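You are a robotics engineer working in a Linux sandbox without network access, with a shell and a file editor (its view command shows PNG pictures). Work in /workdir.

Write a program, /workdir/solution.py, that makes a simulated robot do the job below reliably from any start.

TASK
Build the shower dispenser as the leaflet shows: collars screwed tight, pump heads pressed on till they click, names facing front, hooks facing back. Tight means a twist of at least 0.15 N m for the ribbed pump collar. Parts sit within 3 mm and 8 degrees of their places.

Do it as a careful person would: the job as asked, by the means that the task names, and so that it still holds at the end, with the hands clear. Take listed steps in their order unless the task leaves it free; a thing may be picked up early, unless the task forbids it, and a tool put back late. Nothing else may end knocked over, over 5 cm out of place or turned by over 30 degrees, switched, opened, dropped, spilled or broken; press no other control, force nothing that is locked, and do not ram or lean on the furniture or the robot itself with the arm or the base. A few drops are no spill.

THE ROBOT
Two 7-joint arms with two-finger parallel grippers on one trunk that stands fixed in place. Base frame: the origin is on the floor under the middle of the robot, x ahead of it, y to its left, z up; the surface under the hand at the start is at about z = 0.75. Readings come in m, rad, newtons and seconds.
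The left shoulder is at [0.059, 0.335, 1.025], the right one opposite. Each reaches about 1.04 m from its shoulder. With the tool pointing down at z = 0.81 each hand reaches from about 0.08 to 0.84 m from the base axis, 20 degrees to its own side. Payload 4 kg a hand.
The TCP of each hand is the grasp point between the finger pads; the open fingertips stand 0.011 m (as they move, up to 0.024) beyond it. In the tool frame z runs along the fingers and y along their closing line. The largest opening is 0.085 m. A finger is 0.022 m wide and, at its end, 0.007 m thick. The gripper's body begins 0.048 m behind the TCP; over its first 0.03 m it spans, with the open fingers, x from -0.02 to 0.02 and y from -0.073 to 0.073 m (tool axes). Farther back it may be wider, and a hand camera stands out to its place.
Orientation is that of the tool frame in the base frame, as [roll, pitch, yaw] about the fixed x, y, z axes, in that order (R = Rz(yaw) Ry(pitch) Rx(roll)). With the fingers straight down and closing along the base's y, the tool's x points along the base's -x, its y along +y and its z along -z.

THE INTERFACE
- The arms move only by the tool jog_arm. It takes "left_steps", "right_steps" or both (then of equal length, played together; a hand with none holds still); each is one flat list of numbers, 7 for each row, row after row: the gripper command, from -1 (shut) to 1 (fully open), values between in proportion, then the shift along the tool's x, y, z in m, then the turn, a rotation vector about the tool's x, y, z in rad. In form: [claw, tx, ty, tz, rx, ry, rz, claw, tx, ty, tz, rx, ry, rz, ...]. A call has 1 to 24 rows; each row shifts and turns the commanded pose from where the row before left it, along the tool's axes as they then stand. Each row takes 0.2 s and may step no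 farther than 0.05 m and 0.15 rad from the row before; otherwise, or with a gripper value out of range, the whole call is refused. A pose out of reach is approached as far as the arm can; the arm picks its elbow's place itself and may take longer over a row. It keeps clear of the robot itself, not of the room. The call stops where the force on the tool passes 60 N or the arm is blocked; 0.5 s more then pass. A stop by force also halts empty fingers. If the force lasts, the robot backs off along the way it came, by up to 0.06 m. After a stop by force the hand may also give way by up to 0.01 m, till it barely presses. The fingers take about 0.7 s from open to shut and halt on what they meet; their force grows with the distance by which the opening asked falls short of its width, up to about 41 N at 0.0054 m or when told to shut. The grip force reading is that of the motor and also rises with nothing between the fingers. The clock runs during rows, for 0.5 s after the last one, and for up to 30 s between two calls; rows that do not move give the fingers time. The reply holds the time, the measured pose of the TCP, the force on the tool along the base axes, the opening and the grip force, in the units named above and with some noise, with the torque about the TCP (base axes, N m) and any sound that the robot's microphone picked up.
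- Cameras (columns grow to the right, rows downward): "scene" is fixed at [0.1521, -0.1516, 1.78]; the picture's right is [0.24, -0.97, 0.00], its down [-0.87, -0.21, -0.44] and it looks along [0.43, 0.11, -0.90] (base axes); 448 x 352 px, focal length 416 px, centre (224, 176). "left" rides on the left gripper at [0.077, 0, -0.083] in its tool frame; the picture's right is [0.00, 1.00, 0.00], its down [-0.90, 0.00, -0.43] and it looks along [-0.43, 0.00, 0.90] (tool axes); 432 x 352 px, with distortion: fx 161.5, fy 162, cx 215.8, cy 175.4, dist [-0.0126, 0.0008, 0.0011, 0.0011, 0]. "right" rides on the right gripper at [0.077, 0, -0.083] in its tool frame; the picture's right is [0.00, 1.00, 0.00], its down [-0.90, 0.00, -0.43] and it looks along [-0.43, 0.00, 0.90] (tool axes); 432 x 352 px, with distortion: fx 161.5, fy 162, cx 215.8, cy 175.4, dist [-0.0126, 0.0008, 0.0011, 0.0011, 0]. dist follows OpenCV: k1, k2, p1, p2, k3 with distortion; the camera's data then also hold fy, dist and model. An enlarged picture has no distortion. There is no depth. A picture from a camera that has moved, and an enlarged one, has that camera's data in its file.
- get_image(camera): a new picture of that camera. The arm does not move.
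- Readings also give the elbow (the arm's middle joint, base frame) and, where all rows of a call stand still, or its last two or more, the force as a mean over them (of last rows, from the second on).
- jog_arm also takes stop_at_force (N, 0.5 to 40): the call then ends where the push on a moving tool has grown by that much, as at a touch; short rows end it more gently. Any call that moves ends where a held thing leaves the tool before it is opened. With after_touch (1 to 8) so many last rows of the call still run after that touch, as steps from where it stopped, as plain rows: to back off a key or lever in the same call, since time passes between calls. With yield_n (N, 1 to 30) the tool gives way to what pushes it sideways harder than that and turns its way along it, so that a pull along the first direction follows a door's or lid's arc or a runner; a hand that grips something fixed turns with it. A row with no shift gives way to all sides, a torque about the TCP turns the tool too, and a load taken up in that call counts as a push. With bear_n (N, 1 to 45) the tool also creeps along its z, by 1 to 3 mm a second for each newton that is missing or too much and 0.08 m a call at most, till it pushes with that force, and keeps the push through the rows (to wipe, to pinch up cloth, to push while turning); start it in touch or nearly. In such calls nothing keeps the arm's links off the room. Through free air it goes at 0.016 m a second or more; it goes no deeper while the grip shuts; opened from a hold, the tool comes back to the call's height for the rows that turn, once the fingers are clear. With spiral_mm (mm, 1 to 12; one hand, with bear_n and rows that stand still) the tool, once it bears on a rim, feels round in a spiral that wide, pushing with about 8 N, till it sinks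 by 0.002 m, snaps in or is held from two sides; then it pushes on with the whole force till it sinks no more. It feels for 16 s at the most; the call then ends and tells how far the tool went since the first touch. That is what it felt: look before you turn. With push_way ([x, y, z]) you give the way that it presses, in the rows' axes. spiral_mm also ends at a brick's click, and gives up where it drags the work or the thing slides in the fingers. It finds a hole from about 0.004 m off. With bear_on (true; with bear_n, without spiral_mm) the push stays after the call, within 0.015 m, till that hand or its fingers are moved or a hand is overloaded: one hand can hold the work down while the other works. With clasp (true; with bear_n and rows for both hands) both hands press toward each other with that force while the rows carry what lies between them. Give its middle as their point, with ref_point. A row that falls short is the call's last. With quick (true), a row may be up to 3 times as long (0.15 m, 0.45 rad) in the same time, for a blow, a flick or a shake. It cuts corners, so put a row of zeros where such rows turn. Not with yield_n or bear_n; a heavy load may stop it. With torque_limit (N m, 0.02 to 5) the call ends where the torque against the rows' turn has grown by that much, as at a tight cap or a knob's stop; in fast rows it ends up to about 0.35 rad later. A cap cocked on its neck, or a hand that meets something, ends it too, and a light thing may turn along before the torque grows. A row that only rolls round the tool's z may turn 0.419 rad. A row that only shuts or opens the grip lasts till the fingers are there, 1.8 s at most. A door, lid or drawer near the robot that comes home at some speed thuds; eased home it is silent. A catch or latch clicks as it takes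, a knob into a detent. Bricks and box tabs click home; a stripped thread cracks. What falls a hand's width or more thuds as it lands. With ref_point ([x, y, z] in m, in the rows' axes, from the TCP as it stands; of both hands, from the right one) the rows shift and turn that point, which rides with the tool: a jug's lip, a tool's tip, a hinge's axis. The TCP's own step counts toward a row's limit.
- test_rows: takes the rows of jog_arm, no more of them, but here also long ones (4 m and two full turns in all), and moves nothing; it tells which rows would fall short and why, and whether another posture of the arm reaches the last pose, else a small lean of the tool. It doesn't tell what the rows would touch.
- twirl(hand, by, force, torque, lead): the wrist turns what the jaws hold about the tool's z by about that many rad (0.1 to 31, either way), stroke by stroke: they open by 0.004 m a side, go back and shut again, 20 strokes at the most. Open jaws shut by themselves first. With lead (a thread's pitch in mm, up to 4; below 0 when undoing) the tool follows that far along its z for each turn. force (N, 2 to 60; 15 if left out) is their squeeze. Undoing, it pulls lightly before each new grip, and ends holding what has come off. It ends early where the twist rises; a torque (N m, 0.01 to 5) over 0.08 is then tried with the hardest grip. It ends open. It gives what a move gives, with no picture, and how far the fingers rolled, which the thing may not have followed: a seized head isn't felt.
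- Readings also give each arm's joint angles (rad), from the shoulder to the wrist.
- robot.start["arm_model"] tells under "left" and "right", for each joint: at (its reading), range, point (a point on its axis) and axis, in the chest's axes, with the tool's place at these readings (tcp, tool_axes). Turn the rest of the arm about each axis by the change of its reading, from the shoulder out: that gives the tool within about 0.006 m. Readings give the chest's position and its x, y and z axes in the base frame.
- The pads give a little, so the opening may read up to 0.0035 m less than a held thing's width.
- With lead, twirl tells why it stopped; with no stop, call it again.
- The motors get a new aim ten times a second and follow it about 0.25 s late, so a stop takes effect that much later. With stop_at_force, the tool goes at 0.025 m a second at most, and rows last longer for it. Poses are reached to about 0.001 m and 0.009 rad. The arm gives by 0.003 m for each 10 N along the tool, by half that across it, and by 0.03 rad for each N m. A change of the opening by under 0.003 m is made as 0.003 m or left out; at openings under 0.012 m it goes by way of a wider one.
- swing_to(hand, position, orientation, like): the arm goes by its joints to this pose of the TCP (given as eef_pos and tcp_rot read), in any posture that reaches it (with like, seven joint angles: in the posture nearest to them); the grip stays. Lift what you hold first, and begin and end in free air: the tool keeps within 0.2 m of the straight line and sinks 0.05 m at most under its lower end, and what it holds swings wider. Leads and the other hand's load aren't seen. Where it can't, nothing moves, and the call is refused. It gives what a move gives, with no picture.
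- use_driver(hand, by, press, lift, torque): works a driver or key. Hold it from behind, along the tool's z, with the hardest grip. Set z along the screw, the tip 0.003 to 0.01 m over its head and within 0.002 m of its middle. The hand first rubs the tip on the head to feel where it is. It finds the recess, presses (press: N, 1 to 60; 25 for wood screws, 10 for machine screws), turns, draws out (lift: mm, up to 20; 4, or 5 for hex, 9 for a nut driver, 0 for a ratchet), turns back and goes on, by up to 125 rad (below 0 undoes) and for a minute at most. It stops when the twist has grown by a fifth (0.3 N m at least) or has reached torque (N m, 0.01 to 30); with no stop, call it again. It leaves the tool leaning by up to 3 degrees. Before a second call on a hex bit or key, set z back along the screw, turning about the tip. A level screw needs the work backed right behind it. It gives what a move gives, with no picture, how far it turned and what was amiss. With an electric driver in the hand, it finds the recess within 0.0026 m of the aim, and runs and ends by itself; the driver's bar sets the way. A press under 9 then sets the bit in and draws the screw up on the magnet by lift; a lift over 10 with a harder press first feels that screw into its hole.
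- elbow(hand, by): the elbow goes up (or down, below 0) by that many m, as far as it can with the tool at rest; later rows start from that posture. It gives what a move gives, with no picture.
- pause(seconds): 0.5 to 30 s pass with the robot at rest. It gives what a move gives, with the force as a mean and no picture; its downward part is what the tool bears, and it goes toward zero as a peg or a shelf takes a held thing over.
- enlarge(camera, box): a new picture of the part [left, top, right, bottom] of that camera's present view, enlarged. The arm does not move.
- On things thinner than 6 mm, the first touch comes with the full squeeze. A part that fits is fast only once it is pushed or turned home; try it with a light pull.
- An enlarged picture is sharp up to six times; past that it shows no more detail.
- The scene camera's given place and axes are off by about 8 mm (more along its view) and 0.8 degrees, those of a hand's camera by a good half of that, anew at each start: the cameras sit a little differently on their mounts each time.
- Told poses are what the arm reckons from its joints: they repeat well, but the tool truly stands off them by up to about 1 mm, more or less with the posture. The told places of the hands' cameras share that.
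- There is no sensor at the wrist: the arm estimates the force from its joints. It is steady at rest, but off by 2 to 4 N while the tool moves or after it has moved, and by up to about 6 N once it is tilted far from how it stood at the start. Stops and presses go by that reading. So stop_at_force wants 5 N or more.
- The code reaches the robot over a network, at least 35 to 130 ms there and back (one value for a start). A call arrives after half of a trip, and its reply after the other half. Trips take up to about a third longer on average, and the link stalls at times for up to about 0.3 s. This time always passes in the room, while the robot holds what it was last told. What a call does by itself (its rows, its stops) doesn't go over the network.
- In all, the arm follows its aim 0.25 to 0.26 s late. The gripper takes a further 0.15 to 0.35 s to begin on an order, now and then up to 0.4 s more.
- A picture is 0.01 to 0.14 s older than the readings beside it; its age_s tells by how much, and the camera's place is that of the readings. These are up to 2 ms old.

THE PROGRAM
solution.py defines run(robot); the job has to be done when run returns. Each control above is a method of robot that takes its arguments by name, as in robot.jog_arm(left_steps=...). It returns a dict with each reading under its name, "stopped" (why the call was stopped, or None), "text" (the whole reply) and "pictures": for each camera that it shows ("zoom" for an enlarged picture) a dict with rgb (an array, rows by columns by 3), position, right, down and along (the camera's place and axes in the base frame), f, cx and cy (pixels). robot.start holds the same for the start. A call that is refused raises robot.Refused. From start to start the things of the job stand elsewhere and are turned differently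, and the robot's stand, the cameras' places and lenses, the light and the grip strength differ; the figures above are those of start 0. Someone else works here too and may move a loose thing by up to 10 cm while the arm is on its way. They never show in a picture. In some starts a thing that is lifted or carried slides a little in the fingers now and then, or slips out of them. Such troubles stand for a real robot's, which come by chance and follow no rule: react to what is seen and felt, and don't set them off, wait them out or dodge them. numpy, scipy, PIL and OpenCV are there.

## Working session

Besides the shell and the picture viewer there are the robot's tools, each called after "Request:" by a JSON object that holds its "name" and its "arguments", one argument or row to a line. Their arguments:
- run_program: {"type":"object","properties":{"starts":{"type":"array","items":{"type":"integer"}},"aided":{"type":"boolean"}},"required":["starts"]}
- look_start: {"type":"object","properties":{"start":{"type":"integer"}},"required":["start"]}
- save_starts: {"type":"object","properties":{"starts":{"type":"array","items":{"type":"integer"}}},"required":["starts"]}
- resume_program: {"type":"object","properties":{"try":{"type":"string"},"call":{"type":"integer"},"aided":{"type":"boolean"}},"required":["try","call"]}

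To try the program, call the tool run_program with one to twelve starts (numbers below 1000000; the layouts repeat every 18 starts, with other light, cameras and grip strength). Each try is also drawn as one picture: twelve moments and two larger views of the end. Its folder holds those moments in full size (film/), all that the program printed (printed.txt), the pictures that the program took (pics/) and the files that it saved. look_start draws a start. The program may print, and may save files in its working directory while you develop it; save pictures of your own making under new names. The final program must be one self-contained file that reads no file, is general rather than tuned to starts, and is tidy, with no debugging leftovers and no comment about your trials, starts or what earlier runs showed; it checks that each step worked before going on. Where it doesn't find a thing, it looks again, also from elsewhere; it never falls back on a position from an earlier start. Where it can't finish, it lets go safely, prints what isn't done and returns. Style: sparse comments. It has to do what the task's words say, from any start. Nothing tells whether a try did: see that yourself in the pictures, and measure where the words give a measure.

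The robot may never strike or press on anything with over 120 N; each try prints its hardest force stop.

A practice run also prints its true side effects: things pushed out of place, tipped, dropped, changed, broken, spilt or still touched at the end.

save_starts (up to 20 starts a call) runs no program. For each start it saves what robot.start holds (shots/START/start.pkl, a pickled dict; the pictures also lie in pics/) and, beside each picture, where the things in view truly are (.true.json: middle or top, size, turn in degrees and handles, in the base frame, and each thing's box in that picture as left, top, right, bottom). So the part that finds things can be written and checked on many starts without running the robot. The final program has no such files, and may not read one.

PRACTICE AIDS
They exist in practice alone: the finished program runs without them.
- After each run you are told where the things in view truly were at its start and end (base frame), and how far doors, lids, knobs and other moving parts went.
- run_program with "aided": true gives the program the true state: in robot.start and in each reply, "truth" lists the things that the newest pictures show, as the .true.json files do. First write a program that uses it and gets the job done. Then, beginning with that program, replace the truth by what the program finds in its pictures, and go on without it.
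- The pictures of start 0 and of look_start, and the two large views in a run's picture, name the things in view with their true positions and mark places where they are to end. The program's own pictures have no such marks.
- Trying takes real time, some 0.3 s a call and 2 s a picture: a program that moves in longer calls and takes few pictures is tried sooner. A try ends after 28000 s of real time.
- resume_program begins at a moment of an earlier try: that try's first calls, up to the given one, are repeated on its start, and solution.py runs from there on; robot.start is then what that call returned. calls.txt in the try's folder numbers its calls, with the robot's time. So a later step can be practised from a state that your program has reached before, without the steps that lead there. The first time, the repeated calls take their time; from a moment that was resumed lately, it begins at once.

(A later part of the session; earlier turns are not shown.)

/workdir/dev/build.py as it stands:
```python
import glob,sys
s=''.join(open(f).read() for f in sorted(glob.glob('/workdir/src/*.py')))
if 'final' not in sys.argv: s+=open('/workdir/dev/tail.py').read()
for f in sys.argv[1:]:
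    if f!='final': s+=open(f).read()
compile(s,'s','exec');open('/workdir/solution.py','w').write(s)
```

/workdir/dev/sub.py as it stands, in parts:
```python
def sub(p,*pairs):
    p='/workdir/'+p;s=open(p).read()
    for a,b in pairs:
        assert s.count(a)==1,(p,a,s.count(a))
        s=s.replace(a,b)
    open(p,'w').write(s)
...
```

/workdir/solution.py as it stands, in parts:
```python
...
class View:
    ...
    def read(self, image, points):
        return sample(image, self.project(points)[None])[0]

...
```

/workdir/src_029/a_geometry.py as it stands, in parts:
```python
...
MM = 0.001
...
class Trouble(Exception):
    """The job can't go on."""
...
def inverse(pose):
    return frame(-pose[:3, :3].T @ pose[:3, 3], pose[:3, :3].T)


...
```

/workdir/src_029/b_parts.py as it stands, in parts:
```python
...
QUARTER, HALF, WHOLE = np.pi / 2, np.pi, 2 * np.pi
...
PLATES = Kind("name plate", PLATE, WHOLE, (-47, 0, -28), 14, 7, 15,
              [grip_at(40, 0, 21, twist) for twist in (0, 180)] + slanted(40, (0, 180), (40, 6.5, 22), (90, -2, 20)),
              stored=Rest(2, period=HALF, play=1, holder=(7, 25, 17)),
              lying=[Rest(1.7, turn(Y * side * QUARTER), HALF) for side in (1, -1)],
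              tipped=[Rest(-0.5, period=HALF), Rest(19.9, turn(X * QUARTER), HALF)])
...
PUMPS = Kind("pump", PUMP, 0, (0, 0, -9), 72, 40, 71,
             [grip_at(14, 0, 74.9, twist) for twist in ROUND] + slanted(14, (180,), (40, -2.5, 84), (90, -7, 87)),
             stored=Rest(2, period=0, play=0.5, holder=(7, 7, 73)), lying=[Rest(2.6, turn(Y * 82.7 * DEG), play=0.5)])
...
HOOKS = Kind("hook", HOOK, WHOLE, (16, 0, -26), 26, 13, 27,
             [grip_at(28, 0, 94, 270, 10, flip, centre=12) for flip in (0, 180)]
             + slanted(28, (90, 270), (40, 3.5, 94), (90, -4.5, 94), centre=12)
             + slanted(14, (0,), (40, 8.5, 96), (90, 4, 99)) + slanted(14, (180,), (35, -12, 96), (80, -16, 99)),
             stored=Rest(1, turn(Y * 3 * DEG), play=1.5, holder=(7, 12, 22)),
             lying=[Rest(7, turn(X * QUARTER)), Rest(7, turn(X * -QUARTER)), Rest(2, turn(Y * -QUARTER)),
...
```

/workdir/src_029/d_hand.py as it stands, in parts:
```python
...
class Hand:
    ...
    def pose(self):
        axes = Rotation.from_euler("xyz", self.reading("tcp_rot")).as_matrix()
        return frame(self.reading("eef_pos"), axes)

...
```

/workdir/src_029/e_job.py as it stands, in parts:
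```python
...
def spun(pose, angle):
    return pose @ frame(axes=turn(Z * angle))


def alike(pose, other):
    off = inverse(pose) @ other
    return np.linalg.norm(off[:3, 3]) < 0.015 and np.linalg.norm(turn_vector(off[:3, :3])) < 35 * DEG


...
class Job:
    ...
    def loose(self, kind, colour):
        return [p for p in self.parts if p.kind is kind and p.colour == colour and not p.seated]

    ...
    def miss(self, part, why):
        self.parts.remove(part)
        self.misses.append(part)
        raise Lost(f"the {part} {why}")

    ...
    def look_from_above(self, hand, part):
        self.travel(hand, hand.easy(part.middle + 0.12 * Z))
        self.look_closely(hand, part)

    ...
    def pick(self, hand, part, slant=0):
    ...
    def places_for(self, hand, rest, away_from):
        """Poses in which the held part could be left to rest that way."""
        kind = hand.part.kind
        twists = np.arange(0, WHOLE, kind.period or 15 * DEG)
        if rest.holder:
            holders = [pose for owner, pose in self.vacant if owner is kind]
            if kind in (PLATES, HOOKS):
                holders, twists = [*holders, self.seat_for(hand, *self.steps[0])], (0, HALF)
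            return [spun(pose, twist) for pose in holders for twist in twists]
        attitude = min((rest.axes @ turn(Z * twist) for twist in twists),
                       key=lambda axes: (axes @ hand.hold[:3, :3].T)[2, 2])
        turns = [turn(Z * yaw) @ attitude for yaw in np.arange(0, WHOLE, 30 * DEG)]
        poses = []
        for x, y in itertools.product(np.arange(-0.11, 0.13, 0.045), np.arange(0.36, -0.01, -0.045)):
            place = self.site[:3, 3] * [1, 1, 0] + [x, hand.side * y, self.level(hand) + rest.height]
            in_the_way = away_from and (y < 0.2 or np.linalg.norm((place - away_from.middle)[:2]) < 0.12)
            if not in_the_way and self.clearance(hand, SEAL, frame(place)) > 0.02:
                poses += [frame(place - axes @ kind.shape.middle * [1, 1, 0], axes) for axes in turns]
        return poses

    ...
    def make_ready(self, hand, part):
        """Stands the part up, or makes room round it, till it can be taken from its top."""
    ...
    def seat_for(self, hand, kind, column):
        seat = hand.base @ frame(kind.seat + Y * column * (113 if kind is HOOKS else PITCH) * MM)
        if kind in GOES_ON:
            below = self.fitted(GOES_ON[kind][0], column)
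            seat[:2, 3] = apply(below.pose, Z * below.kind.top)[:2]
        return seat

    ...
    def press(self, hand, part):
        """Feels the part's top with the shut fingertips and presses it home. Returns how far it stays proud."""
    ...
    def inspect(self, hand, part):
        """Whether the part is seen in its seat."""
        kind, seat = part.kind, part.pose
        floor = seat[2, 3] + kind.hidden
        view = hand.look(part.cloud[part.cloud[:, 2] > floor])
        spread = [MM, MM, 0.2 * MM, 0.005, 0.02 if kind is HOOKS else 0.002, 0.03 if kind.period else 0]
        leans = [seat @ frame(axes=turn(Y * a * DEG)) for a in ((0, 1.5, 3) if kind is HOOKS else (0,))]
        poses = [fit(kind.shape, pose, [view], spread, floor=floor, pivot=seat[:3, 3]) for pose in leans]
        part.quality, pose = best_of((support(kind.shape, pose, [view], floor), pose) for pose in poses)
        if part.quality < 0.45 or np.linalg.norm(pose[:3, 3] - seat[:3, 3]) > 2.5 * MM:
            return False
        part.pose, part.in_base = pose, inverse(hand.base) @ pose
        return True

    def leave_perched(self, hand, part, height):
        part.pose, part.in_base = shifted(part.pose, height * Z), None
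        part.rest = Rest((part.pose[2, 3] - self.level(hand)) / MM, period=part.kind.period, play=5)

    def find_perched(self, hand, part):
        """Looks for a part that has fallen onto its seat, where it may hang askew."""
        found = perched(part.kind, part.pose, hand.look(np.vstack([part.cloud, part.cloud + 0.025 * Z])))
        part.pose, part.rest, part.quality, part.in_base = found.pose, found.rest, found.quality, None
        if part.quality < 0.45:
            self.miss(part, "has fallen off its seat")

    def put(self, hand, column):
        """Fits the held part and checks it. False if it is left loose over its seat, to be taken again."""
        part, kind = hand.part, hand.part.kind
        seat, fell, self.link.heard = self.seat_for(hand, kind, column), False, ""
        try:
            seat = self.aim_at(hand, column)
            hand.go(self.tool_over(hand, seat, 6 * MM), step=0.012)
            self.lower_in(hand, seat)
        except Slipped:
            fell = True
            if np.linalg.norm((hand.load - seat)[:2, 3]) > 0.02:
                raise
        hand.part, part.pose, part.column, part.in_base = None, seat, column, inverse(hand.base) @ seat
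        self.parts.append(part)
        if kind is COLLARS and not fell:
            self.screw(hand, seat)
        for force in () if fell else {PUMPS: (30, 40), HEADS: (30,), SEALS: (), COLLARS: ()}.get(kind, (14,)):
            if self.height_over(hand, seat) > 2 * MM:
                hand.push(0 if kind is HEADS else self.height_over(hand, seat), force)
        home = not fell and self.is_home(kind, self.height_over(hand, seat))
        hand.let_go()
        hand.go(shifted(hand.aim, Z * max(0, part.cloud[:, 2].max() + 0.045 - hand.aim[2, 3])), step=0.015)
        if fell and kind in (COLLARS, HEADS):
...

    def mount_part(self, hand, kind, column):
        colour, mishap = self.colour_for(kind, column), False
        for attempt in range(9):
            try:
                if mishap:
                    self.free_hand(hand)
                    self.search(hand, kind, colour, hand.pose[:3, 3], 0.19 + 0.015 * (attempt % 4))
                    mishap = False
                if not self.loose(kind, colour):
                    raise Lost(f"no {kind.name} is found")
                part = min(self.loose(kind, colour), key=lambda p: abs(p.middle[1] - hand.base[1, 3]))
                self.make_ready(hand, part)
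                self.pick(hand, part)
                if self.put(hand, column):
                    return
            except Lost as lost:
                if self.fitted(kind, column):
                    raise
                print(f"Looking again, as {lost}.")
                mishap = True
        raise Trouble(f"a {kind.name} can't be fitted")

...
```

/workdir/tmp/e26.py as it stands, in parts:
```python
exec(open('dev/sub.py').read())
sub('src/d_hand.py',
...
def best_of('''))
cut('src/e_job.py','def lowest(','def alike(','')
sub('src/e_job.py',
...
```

```bash
cd /workdir; python3 dev/build.py final; python3 -c "import ast;ast.parse(open('solution.py').read())"; diff -rq src src_029; for s in 132 133; do echo == $s; grep -v "^[0-9/]* *> jog_arm 6" runs/033_start$s/log.txt | sed -n '/mount_part r hook 1/,$p' | cut -c1-230 | head -64; done
```

```text
== 132
235/72 *mount_part r hook 1 t=539
235/72  *make_ready r hook[663.7 -356.3 760.3|-0.3 3.4 -0.7]q0.61 t=539
235/72  *pick r hook[663.7 -356.3 760.3|-0.3 3.4 -0.7]q0.61 t=539
239/73   look_closely hook[663.4 -358.4 757.8|-0.3 4.4 -0.1]q0.74 -> None
239/73      true-est hanging hook [0.5 3.1 3.3] yaw -90.0 tilt 4
245/74   LIH hook q0.71 [-16.3 -12.2 116.4|170.0 -0.7 89.9] w28.0
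245/74      true-est hanging hook [0.5 3.6 3.2] yaw -90.0 tilt 5
245/74  *put r 1 t=554
246/74    DROP hook row 10 of 21 [649.3 -88.6 799.5|-0.3 1.4 -0.4]
246/74    !! aim_at the hook has slipped out w42.9 [663.0 -92.2 916.8|-179.2 -9.7 89.3]
246/74   !! put the hook has slipped out w42.9 [663.0 -92.2 916.8|-179.2 -9.7 89.3]
247/74  *search r hook None [662.7 -92.1 916.9] 0.2050 t=558
247/74   *survey r [ 522.7 -232.1] [802.7  47.9] 0.2050 hook t=558
256/78    spot 1.9s (pump[701.0 -23.5 761.6|-0.0 -0.1 0.0]q0.27 pump[754.6 -162.6 761.3|-0.2 0.0 -0.0]q0.21 pump[694.3 -144.5 761.2|0.1 0.2 0.0]q0.17 pump[797.7 -194.6 761.6|0.0 0.0 0.0]q0.00 pump[797.7 32.9 761.6|0.0 0.0 0.0]q0.0
256/78    spot 81.6s (hook[606.6 -138.1 761.0|0.5 74.0 -0.9]q0.65 hook[723.7 -146.0 757.6|89.3 10.2 -0.5]q0.48 hook[715.5 -22.4 765.6|-90.1 -0.2 180.0]q0.43 hook[734.6 -23.9 751.6|-0.2 74.0 97.4]q0.37 hook[727.2 -181.9 760.0|0.6 3
256/78  TRUE [('hanging hook', array([ 663., -138.,  765.]), -91.0, 74), ('hanging hook', array([ 680., -435.,  814.]), -90.0, 4)]
256/78  LOOSE [('hook[663.5 -436.0 761.3|-0.0 3.1 2.6]q0.58', array([ 678.5, -435.4,  814.6])), ('hook[606.6 -138.1 761.0|0.5 74.0 -0.9]q0.65', array([ 661.8, -139.4,  764.3]))]
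256/78  *make_ready r hook[606.6 -138.1 761.0|0.5 74.0 -0.9]q0.65 t=572
258/79   look_closely hook[609.1 -137.8 761.1|0.5 74.0 -0.9]q0.82 -> None
258/79      true-est hanging hook [-1.3  1.1  0.5] yaw -91.0 tilt 74
258/79   *pick r hook[609.1 -137.8 761.1|0.5 74.0 -0.9]q0.82 90 t=604
261/80    look_closely hook[606.2 -137.4 760.9|0.5 73.9 -0.8]q0.75 -> None
261/80       true-est hanging hook [1.6 0.7 0.7] yaw -91.0 tilt 74
267/81    LIH hook q0.73 [100.9 -0.5 26.5|171.1 -79.9 -171.2] w14.1
267/81       true-est hanging hook [1.9 0.2 1.1] yaw -91.0 tilt 74
267/81   *put_down r None t=616
267/81    free_place None -> ([656.4 -116.8 761.5|0.0 74.0 -90.0] R)
269/82    LIH hook q0.62 [100.5 0.9 25.3|171.3 -79.9 -171.2] w14.1
269/82       true-est hanging hook [ 0.3 -0.3  0.3] yaw -180.0 tilt 75
271/82    > jog_arm 5 [ 656.2 -213.4  797.5] w14.1 F [1.2, -0.6, 1.3] ['touch']
272/82    > jog_arm 5 [ 656.1 -213.4  797.5] w14.1 F [1.1, -0.7, 1.2] ['touch']
276/83   look_closely hook[656.1 -117.5 760.8|-0.2 74.0 -90.0]q0.67 -> None
276/83      true-est hanging hook [1.7 0.7 0.8] yaw -180.0 tilt 74
276/83   *pick r hook[656.1 -117.5 760.8|-0.2 74.0 -90.0]q0.67 40 t=634
280/84    look_closely hook[656.8 -120.1 760.6|-0.2 74.1 -89.7]q0.81 -> None
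280/84       true-est hanging hook [0.8 3.3 1.1] yaw -180.0 tilt 74
286/85    LIH hook q0.74 [64.8 -0.2 97.5|178.6 -34.6 -179.1] w14.1
286/85       true-est hanging hook [0.1 3.  1.3] yaw -179.0 tilt 74
286/85   *put_down r None t=649
286/85    free_place None -> ([557.5 -14.1 767.6|-0.0 0.0 -0.1] R)
289/86    LIH hook q0.67 [67.9 -1.2 100.1|178.8 -34.7 -179.2] w14.1
289/86       true-est hanging hook [0.4 0.  2. ] yaw -90.0 tilt 1
292/86    lower_in over -1.7 off [0.1 0.9]
294/86  *pick r hook[557.7 -13.2 767.6|-0.0 3.0 -0.1]q0.67 t=667
297/87   look_closely hook[556.5 -16.4 765.6|-0.9 3.4 -0.3]q0.80 -> None
297/87      true-est hanging hook [0.3 3.7 2.2] yaw -90.0 tilt 3
302/88   LIH hook q0.57 [-16.8 -11.0 117.6|169.9 -0.1 90.0] w28.0
302/88      true-est hanging hook [1.  7.2 2.1] yaw -91.0 tilt 5
302/88  *put r 1 t=679
304/89    base False q0.84 [551.3 -103.4 793.6|-0.0 0.0 -3.3]
306/90    base True q0.86 [551.4 -103.4 793.6|-0.0 0.0 -3.3]
307/91    LIH hook q0.54 [-16.5 -11.9 117.4|170.0 -0.6 90.0] w28.0
307/91       true-est hanging hook [ 2.3 10.3  2.6] yaw -93.0 tilt 11
307/91   seat [574.0 8.5 767.6|-0.0 0.0 -3.3]
311/92    LIH hook q0.55 [-16.2 -11.9 117.3|170.0 -0.8 89.9] w28.0
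311/92       true-est hanging hook [1.7 9.9 3.2] yaw -94.0 tilt 11
328/93    LIH hook q0.56 [-16.2 -12.3 117.0|170.1 -0.8 89.9] w28.0
328/93       true-est hanging hook [ 1.8 10.1  3.5] yaw -94.0 tilt 11
347/94    LIH hook q0.56 [-16.0 -12.4 116.8|170.2 -0.9 89.9] w28.0
347/94       true-est hanging hook [2.2 9.9 3.1] yaw -94.0 tilt 11
366/95    LIH hook q0.56 [-15.9 -12.7 116.6|170.2 -1.1 89.9] w28.0
366/95       true-est hanging hook [1.9 9.9 3. ] yaw -94.0 tilt 11
385/96    LIH hook q0.57 [-15.6 -12.9 116.4|170.3 -1.2 89.9] w28.0
385/96       true-est hanging hook [2.  9.4 2.8] yaw -94.0 tilt 11
== 133
224/59 *mount_part r hook 1 t=511
224/59  *make_ready r hook[664.0 -254.3 761.3|0.1 3.7 -0.7]q0.62 t=511
224/59  *pick r hook[664.0 -254.3 761.3|0.1 3.7 -0.7]q0.62 t=511
227/60   look_closely hook[664.9 -258.0 759.2|-0.5 4.2 0.2]q0.76 -> None
227/60      true-est hanging hook [-0.9  2.5  1.8] yaw -90.0 tilt 4
234/61   LIH hook q0.70 [-16.9 -12.3 116.6|170.1 -0.6 90.1] w28.2
234/61      true-est hanging hook [-1.1  2.8  1.9] yaw -90.0 tilt 5
234/61  *put r 1 t=523
235/61    DROP hook row 10 of 22 [647.0 -11.7 798.6|-0.3 1.4 0.2]
235/61    !! aim_at the hook has slipped out w42.9 [660.9 -14.5 916.2|-179.2 -9.6 90.0]
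235/61   !! put the hook has slipped out w42.9 [660.9 -14.5 916.2|-179.2 -9.6 90.0]
236/61  *search r hook None [660.6 -14.2 916.2] 0.2050 t=528
236/61   *survey r [ 520.6 -154.2] [800.6 125.8] 0.2050 hook t=528
245/65    spot 74.5s (hook[601.3 -53.1 762.3|0.2 74.0 -0.0]q0.66 hook[715.9 82.3 766.6|90.0 -0.1 0.2]q0.48 hook[724.6 -165.2 757.4|-90.0 0.0 -0.6]q0.43 hook[740.3 -116.2 761.6|2.3 3.6 176.1]q0.33 hook[713.8 66.8 762.0|-2.5 4.1 -17
245/65  TRUE [('hanging hook', array([657., -54., 765.]), -90.0, 74), ('hanging hook', array([ 680., -335.,  814.]), -90.0, 4)]
245/65  LOOSE [('hook[664.2 -333.8 761.7|0.8 3.2 1.8]q0.59', array([ 679.3, -334. ,  814.9])), ('hook[601.3 -53.1 762.3|0.2 74.0 -0.0]q0.66', array([656.5, -53.3, 765.6]))]
245/65  *make_ready r hook[601.3 -53.1 762.3|0.2 74.0 -0.0]q0.66 t=542
247/66   look_closely hook[601.8 -53.2 761.9|0.1 74.0 -0.2]q0.87 -> None
247/66      true-est hanging hook [-0.  -0.5 -0.2] yaw -90.0 tilt 74
247/66   *pick r hook[601.8 -53.2 761.9|0.1 74.0 -0.2]q0.87 90 t=574
250/67    look_closely hook[601.7 -53.2 761.6|-0.0 74.0 -0.3]q0.83 -> None
250/67       true-est hanging hook [ 0.1 -0.5  0.1] yaw -90.0 tilt 74
255/68    LIH hook q0.77 [99.6 -1.2 26.9|170.7 -79.6 -170.9] w14.1
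255/68       true-est hanging hook [-0.3  0.8 -0.1] yaw -90.0 tilt 74
255/68   *put_down r None t=584
255/68    free_place None -> ([656.8 -60.7 762.2|0.0 74.0 -90.0] R)
257/69    LIH hook q0.68 [99.2 -0.2 26.1|170.0 -79.6 -170.5] w14.1
257/69       true-est hanging hook [-0.4  0.2 -0.4] yaw -179.0 tilt 74
259/69    > jog_arm 5 [ 655.5 -156.6  798.1] w14.1 F [1.0, -2.0, 1.0] ['touch']
260/69    > jog_arm 5 [ 655.5 -156.6  798.1] w14.1 F [0.9, -1.8, 0.9] ['touch']
264/70   look_closely hook[655.8 -60.0 761.9|-0.3 74.1 -90.0]q0.70 -> None
264/70      true-est hanging hook [-0.1 -0.8 -0.1] yaw -180.0 tilt 74
264/70   *pick r hook[655.8 -60.0 761.9|-0.3 74.1 -90.0]q0.70 40 t=603
268/71    look_closely hook[657.0 -63.6 761.2|-0.5 74.0 -90.3]q0.79 -> None
268/71       true-est hanging hook [-1.2  2.8  0.5] yaw -180.0 tilt 74
273/72    LIH hook q0.77 [64.8 -0.3 96.2|179.2 -34.9 -179.9] w14.1
273/72       true-est hanging hook [-1.5  2.8  0.9] yaw -180.0 tilt 74
273/72   *put_down r None t=617
273/72    free_place None -> ([557.6 87.1 768.3|0.0 0.0 0.1] R)
276/73    LIH hook q0.70 [67.3 -0.8 98.7|179.6 -34.9 -180.0] w14.1
276/73       true-est hanging hook [-1.3 -0.6  0.3] yaw -90.0 tilt 0
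278/73    lower_in over -0.4 off [0.4 0.4]
280/73  *pick r hook[558.0 87.4 768.3|0.0 3.0 0.1]q0.70 t=634
283/74   look_closely hook[557.6 84.8 767.0|-0.6 3.1 0.1]q0.78 -> None
283/74      true-est hanging hook [-0.5  2.6  0.7] yaw -90.0 tilt 3
289/75   LIH hook q0.61 [-16.3 -11.0 116.0|169.8 -0.0 89.8] w28.2
289/75      true-est hanging hook [-0.3  6.4  1. ] yaw -90.0 tilt 5
289/75  *put r 1 t=647
291/76    base False q0.87 [552.8 -4.6 794.3|0.0 0.0 -1.7]
293/77    base True q0.88 [552.7 -4.7 794.3|0.0 0.0 -1.8]
294/78    LIH hook q0.59 [-16.2 -11.4 115.8|169.9 -0.2 89.7] w28.2
294/78       true-est hanging hook [0.6 9.3 0.7] yaw -92.0 tilt 10
294/78   seat [572.2 107.7 768.3|0.0 0.0 -1.8]
298/79    LIH hook q0.59 [-15.9 -11.4 115.8|169.9 -0.3 89.6] w28.2
298/79       true-est hanging hook [0.7 9.  1.4] yaw -92.0 tilt 10
316/80    LIH hook q0.60 [-15.8 -11.5 115.6|170.0 -0.5 89.6] w28.2
316/80       true-est hanging hook [0.7 9.6 0.1] yaw -92.0 tilt 9
335/81    LIH hook q0.59 [-15.8 -11.8 115.2|170.0 -0.7 89.4] w28.2
335/81       true-est hanging hook [ 0.5  9.1 -0.2] yaw -92.0 tilt 9
354/82    LIH hook q0.61 [-15.4 -12.0 115.3|170.1 -0.7 89.4] w28.2
354/82       true-est hanging hook [-0.2  8.9 -0.1] yaw -92.0 tilt 9
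373/83    LIH hook q0.61 [-15.2 -12.0 115.2|170.1 -0.8 89.3] w28.2
373/83       true-est hanging hook [-0.1  8.2 -0.2] yaw -92.0 tilt 9
392/84    LIH hook q0.61 [-15.2 -12.0 114.9|170.2 -0.9 89.3] w28.2
```

```bash
cd /workdir; python3 - <<'E'
exec(open('dev/sub.py').read())
sub('src/e_job.py',
('''        hand.part, part.pose, part.column, part.in_base = None, seat, column, inverse(hand.base) @ seat
        self.parts.append(part)
''','''        hand.part = None
        self.parts.append(part)
        self.note_seated(hand, part, seat, column)
'''),
('''            return True
        proud = self.press(hand, part)
        if proud < -2 * MM:
            self.miss(part, "isn't in its seat")
        if proud > 2.5 * MM and kind is PUMPS:
            raise Trouble("a pump is stuck above its seat")
        if proud > 2.5 * MM:
            self.leave_perched(hand, part, proud)
            return False
        self.inspect(hand, part)
        return True
''','''            return True
        return self.secure(hand, part)
'''),
('''    def put(self, hand, column):
''','''    def note_seated(self, hand, part, seat, column):
        part.pose, part.column, part.in_base = seat, column, inverse(hand.base) @ seat

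    def secure(self, hand, part):
        """Presses a part home that has been let go in its seat. False if it stays proud."""
        proud = self.press(hand, part)
        if proud < -2 * MM:
            self.miss(part, "isn't in its seat")
        if proud > 2.5 * MM and part.kind is PUMPS:
            raise Trouble("a pump is stuck above its seat")
        if proud > 2.5 * MM:
            self.leave_perched(hand, part, proud)
            return False
        self.inspect(hand, part)
        return True

    def put(self, hand, column):
'''),
('''    def mount_part(self, hand, kind, column):
''','''    def take_and_put(self, hand, part, column):
        """A hook that has been stood up in its own seat stays there. False if the part is left loose."""
        self.make_ready(hand, part)
        seat = self.seat_for(hand, part.kind, column)
        if part.kind is HOOKS and alike(part.pose, seat) and part.pose[2, 3] < seat[2, 3] + 2.5 * MM:
            self.look_from_above(hand, part)
            self.note_seated(hand, part, seat, column)
            return self.secure(hand, part)
        self.pick(hand, part)
        return self.put(hand, column)

    def mount_part(self, hand, kind, column):
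'''),
('''                self.make_ready(hand, part)
                self.pick(hand, part)
                if self.put(hand, column):
''','''                if self.take_and_put(hand, part, column):
'''),
('''            if kind in (PLATES, HOOKS):
                holders, twists = [*holders, self.seat_for(hand, *self.steps[0])], (0, HALF)
            return [spun(pose, twist) for pose in holders for twist in twists]
''','''            if kind in (PLATES, HOOKS):
                seat, twists = self.seat_for(hand, *self.steps[0]), (0, HALF)
                seats = [seat] if kind is HOOKS else [seat, spun(seat, HALF)]
                return seats + [spun(pose, twist) for pose in holders for twist in twists]
            return [spun(pose, twist) for pose in holders for twist in twists]
'''))
E
awk 'length>120{print FILENAME": "FNR}' src/*.py; python3 dev/build.py
(OMP_NUM_THREADS=1 timeout 75 python3 dev/mock.py 3 > tmp/m.txt 2>&1 &) ; OMP_NUM_THREADS=1 timeout 75 python3 dev/recover.py hook 0 14; sleep 3; cut -c1-500 tmp/m.txt
```

```text
hook 0 ok downs 2 drags 0 looks 1 4s  
hook 1 ok downs 2 drags 0 looks 1 3s  
hook 2 ok downs 2 drags 0 looks 1 4s  
hook 3 ok downs 1 drags 0 looks 1 2s  
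hook 4 ok downs 2 drags 0 looks 1 4s  
hook 5 ok downs 1 drags 0 looks 1 1s  
hook 6 ok downs 1 drags 0 looks 1 1s  
hook 7 ok downs 1 drags 0 looks 1 1s  
hook 8 ok downs 2 drags 0 looks 1 4s  
hook 9 ok downs 2 drags 0 looks 1 3s  
hook 10 ok downs 1 drags 0 looks 1 2s  
hook 11 ok downs 2 drags 0 looks 1 4s  
hook 12 ok downs 3 drags 0 looks 1 11s  
hook 13 ok downs 1 drags 0 looks 1 1s  
  heights {'plate': (55, 51, 455), 'bottle': (69, 52, 400), 'seal': (77, 41, 535), 'pump': (57, 103, 440), 'collar': (68, 82, 540), 'head': (62, 127, 507), 'hook': (47, 40, 568)}
['3'] calls 394 rows 2995 pics 128 16s {'lower_in seal / bottle': 0, 'pick pump / pump': 2, 'put pump / pump': 1}
```

```bash
cd /workdir; grep -n -B9 -A2 "passed its limit" runs/033_start128/log.txt | cut -c1-260; grep -B5 "held up" runs/033_start135/log.txt | cut -c1-260 | head -12
```

```text
55-159/62   *pick r pump[545.0 -391.1 762.1|-0.0 82.3 20.6]q0.76 360 t=390
56-163/63    look_closely pump[543.2 -388.5 762.4|-0.0 82.6 20.5]q0.73 -> None
57-163/63       true-est dispenser pump [ 1.4 -1.7 -0.1] yaw 98.0 tilt 82
58-165/63    > jog_arm 6 [ 627.7 -353.8  790.9] w23.4 F [-3.2, 0.8, 1.4] ['touch']
59-166/63    > jog_arm 6 [ 627.8 -353.8  790.9] w23.4 F [-3.0, 0.8, 1.0] ['touch']
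60-169/64    LIH pump q0.73 [-85.6 13.7 -40.8|-24.2 -51.0 -160.6] w6.6
61-169/64       true-est dispenser pump [-1.5  5.5 -0.5] yaw 88.0 tilt 83
62-169/64   *put_down r None t=412
63-169/64    free_place None -> ([683.6 -209.5 761.9|63.7 73.4 -175.4] R)
64:172/64    > jog_arm  [ 463.4 -248.1  922.1] w6.6 F [-2.1, 1.5, 4.5] ['stopped in row 9 (right hand): the force on the tool passed its limit at 86 N (the readings are from after the stop); the commanded pose is now the measured one']
65-172/64    !! put_down the right arm is held up w6.6 [463.4 -248.1 922.1|-179.2 0.2 -179.7]
66-172/64   !! make_ready the right arm is held up w6.6 [463.4 -248.1 922.1|-179.2 0.2 -179.7]
154/43    LIH pump q0.26 [-102.8 -3.2 -9.4|42.2 -71.0 139.4] w6.8
154/43       true-est dispenser pump [0.2 0.4 0.4] yaw 92.0 tilt 84
156/43    > jog_arm 5 [617.4 -97.3 790.7] w6.8 F [0.0, -0.2, -1.0] ['touch']
157/43    > jog_arm 5 [617.5 -97.3 790.7] w6.8 F [0.0, -0.4, -1.0] ['touch']
159/43    > jog_arm  [618.2 -96.1 822.9] w16.0 F [0.5, -0.9, -1.3] ['right hand out of reach, approached as far as the arm can: row 3 (row 3: joint 6, 7 at its end (1 is at the shoulder); short by 0.007 m and 0.0 rad)']
159/43    !! put_down the right arm is held up w16.0 [618.2 -96.1 822.9|176.7 -20.7 -146.2]
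159/43   !! make_ready the right arm is held up w16.0 [618.2 -96.1 822.9|176.7 -20.7 -146.2]
```

```bash
cd /workdir && cp -r src src_034 && python3 dev/build.py final && wc solution.py && tail -30 solution.py && python3 -c "import ast;ast.parse(open('solution.py').read())" && grep -n "open(\|truth\|log\b" solution.py | head
```

```text
 1799 11867 93945 solution.py
        self.survey(left, *self.side_of(left, 0.11))
        hand = left
        while self.steps:
            kind, column = self.steps[0]
            if self.hand_for(kind) is not hand:
                self.park(hand)
                hand = self.hand_for(kind)
            self.mount_part(hand, kind, column)
            del self.steps[0]
        self.park(hand)

    def give_up(self):
        """Puts down what is held and draws the hands clear."""
        for hand in (self.left, self.right) if self.site is not None else ():
            try:
                self.free_hand(hand)
                self.park(hand)
            except (Trouble, self.link.robot.Refused) as trouble:
                print(f"The {hand.name} hand isn't clear, as {trouble}.")


def run(robot):
    job = Job(robot)
    try:
        job.build()
    except (Trouble, robot.Refused) as trouble:
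        places = {1: "left", 0: "middle", -1: "right"}
        print(f"Stopped, as {trouble}. Not done:",
              ", ".join(f"the {places[column]} {kind.name}" for kind, column in job.steps) or "clearing the hands")
        job.give_up()
```

Request:
{"name": "run_program", "arguments": {
  "starts": [181,186,191],
  "aided": false
}}

```text
start 181: the program ran to its end; ended at 1181 s after 638 calls; force stops 0; side effects: none; picture: runs/034_start181/film.png
truly, at the start (base frame, m): orange dispenser bottle middle [0.689, 0.394, 0.803], turned 2.0 degrees; neck seal middle [0.535, 0.315, 0.775], turned -90.0 degrees; dispenser pump middle [0.44, -0.215, 0.814], turned -90.0 degrees; orange name plate middle [0.455, 0.155, 0.78], turned -90.0 degrees; green dispenser bottle middle [0.65, 0.155, 0.803], turned -90.0 degrees; neck seal middle [0.535, 0.235, 0.775], turned -90.0 degrees; dispenser pump middle [0.44, -0.295, 0.814], turned -90.0 degrees; green name plate middle [0.455, 0.315, 0.78], turned -90.0 degrees; blue dispenser bottle middle [0.623, 0.291, 0.803], turned -166.0 degrees; neck seal middle [0.535, 0.155, 0.775], turned -90.0 degrees; dispenser pump middle [0.44, -0.375, 0.814], turned -90.0 degrees; blue name plate middle [0.455, 0.235, 0.78], turned -90.0 degrees; hanging hook middle [0.679, -0.255, 0.814], turned -90.0 degrees; hanging hook middle [0.679, -0.335, 0.814], turned -90.0 degrees; ribbed pump collar middle [0.59, -0.215, 0.769], turned -90.0 degrees; pump head middle [0.507, -0.215, 0.77], turned -90.0 degrees
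truly, at the end (base frame, m): orange dispenser bottle middle [0.545, 0.044, 0.811], turned -1.0 degrees; neck seal middle [0.545, 0.045, 0.852], turned -80.0 degrees; dispenser pump middle [0.545, 0.045, 0.837], turned -81.0 degrees; orange name plate middle [0.499, 0.045, 0.784], turned -90.0 degrees; green dispenser bottle middle [0.545, -0.024, 0.811], turned -90.0 degrees; neck seal middle [0.545, -0.024, 0.852], turned -123.0 degrees; dispenser pump middle [0.545, -0.023, 0.837], turned -108.0 degrees; green name plate middle [0.498, -0.023, 0.784], turned -90.0 degrees; blue dispenser bottle middle [0.546, -0.091, 0.811], turned 180.0 degrees; neck seal middle [0.546, -0.091, 0.852], turned -86.0 degrees; dispenser pump middle [0.546, -0.091, 0.837], turned -87.0 degrees; blue name plate middle [0.498, -0.091, 0.784], turned -90.0 degrees; hanging hook middle [0.575, 0.09, 0.821], turned -90.0 degrees; hanging hook middle [0.574, -0.136, 0.822], turned -90.0 degrees; ribbed pump collar middle [0.545, 0.044, 0.853], turned 77.0 degrees; pump head middle [0.533, 0.045, 0.891], turned -91.0 degrees

start 186: the program ran to its end; ended at 1597 s after 828 calls; force stops 0; side effects: none; picture: runs/034_start186/film.png
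truly, at the start (base frame, m): orange dispenser bottle middle [0.656, 0.353, 0.773], turned 118.0 degrees; neck seal middle [0.535, 0.215, 0.775], turned -90.0 degrees; dispenser pump middle [0.44, -0.315, 0.814], turned -90.0 degrees; orange name plate middle [0.455, 0.055, 0.78], turned -90.0 degrees; green dispenser bottle middle [0.602, 0.057, 0.803], turned 130.0 degrees; neck seal middle [0.535, 0.135, 0.775], turned -90.0 degrees; dispenser pump middle [0.44, -0.395, 0.814], turned -90.0 degrees; green name plate middle [0.455, 0.215, 0.78], turned -90.0 degrees; blue dispenser bottle middle [0.534, 0.271, 0.803], turned 81.0 degrees; neck seal middle [0.535, 0.055, 0.775], turned -90.0 degrees; dispenser pump middle [0.44, -0.475, 0.814], turned -90.0 degrees; blue name plate middle [0.455, 0.135, 0.78], turned -90.0 degrees; hanging hook middle [0.679, -0.355, 0.814], turned -90.0 degrees; hanging hook middle [0.679, -0.435, 0.814], turned -90.0 degrees; ribbed pump collar middle [0.59, -0.315, 0.769], turned -90.0 degrees; pump head middle [0.507, -0.315, 0.77], turned -90.0 degrees
truly, at the end (base frame, m): orange dispenser bottle middle [0.545, -0.054, 0.811], turned -179.0 degrees; neck seal middle [0.545, -0.055, 0.852], turned -63.0 degrees; orange name plate middle [0.498, -0.055, 0.784], turned -88.0 degrees; green dispenser bottle middle [0.547, -0.123, 0.811], turned 92.0 degrees; neck seal middle [0.547, -0.123, 0.852], turned -101.0 degrees; green name plate middle [0.5, -0.124, 0.784], turned -88.0 degrees; blue dispenser bottle middle [0.549, -0.19, 0.811], turned 92.0 degrees; neck seal middle [0.548, -0.189, 0.852], turned -88.0 degrees; blue name plate middle [0.503, -0.191, 0.784], turned -88.0 degrees; hanging hook middle [0.572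, -0.008, 0.822], turned -88.0 degrees; hanging hook middle [0.58, -0.234, 0.822], turned -88.0 degrees; ribbed pump collar middle [0.545, -0.054, 0.853], turned -144.0 degrees; pump head middle [0.532, -0.054, 0.89], turned -90.0 degrees; ribbed pump collar middle [0.547, -0.123, 0.853], turned 82.0 degrees; pump head middle [0.534, -0.123, 0.89], turned -87.0 degrees; ribbed pump collar middle [0.549, -0.19, 0.853], turned 87.0 degrees
Looking again, as the collar has slipped out.
Looking again, as the pump head has slipped out.
Looking again, as the pump head isn't where it was.

start 191: the program ran to its end; ended at 1163 s after 636 calls; force stops 0; side effects: none; picture: runs/034_start191/film.png
truly, at the start (base frame, m): orange dispenser bottle middle [0.657, 0.26, 0.803], turned -150.0 degrees; neck seal middle [0.535, 0.265, 0.775], turned -90.0 degrees; dispenser pump middle [0.44, -0.265, 0.814], turned -90.0 degrees; orange name plate middle [0.455, 0.105, 0.78], turned -90.0 degrees; green dispenser bottle middle [0.756, 0.176, 0.793], turned 98.0 degrees; neck seal middle [0.535, 0.185, 0.775], turned -90.0 degrees; dispenser pump middle [0.44, -0.345, 0.814], turned -90.0 degrees; green name plate middle [0.455, 0.265, 0.78], turned -90.0 degrees; blue dispenser bottle middle [0.402, 0.235, 0.803], turned 21.0 degrees; neck seal middle [0.535, 0.105, 0.775], turned -90.0 degrees; dispenser pump middle [0.44, -0.425, 0.814], turned -90.0 degrees; blue name plate middle [0.455, 0.185, 0.78], turned -90.0 degrees; hanging hook middle [0.679, -0.305, 0.814], turned -90.0 degrees; hanging hook middle [0.679, -0.385, 0.814], turned -90.0 degrees; ribbed pump collar middle [0.59, -0.265, 0.769], turned -90.0 degrees; pump head middle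 [0.507, -0.265, 0.77], turned -90.0 degrees
truly, at the end (base frame, m): orange dispenser bottle middle [0.541, -0.004, 0.811], turned 178.0 degrees; neck seal middle [0.541, -0.004, 0.852], turned -86.0 degrees; orange name plate middle [0.495, -0.002, 0.784], turned -92.0 degrees; green dispenser bottle middle [0.54, -0.072, 0.811], turned 178.0 degrees; neck seal middle [0.539, -0.072, 0.852], turned -100.0 degrees; green name plate middle [0.493, -0.071, 0.784], turned -92.0 degrees; blue dispenser bottle middle [0.538, -0.139, 0.811], turned -2.0 degrees; neck seal middle [0.538, -0.139, 0.852], turned -115.0 degrees; blue name plate middle [0.492, -0.139, 0.784], turned -92.0 degrees; hanging hook middle [0.573, 0.041, 0.821], turned -92.0 degrees; hanging hook middle [0.567, -0.185, 0.821], turned -92.0 degrees; ribbed pump collar middle [0.541, -0.004, 0.853], turned 69.0 degrees; pump head middle [0.529, -0.003, 0.89], turned -92.0 degrees; ribbed pump collar middle [0.54, -0.072, 0.853], turned 71.0 degrees; pump head middle [0.527, -0.071, 0.891], turned -91.0 degrees; ribbed pump collar middle [0.538, -0.139, 0.853], turned 87.0 degrees
```

```bash
cd /workdir && ls runs | tail -8 && for s in 181 186 191; do echo == $s; cat runs/034_start$s/printed.txt; ls runs/034_start$s runs/034_start$s/film; done; cmp solution.py <(cat solution.py); md5sum solution.py
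```

```text
033_start136
033_start137
033_start139
033_start140
033_start142
034_start181
034_start186
034_start191
== 181
runs/034_start181:
calls.txt
film
film.png
pics
printed.txt
solution.py

runs/034_start181/film:
00_0s.png
01_40s.png
02_63s.png
03_132s.png
04_217s.png
05_302s.png
06_376s.png
07_518s.png
08_713s.png
09_926s.png
10_1030s.png
11_1181s.png
== 186
Looking again, as the collar has slipped out.
Looking again, as the pump head has slipped out.
Looking again, as the pump head isn't where it was.
runs/034_start186:
calls.txt
film
film.png
pics
printed.txt
solution.py

runs/034_start186/film:
00_0s.png
01_41s.png
02_105s.png
03_198s.png
04_275s.png
05_381s.png
06_528s.png
07_723s.png
08_946s.png
09_1179s.png
10_1407s.png
11_1597s.png
== 191
runs/034_start191:
calls.txt
film
film.png
pics
printed.txt
solution.py

runs/034_start191/film:
00_0s.png
01_40s.png
02_63s.png
03_132s.png
04_218s.png
05_271s.png
06_381s.png
07_469s.png
08_651s.png
09_897s.png
10_998s.png
11_1163s.png
d8d851ac633500808de1f625b27c6c97  solution.py
```

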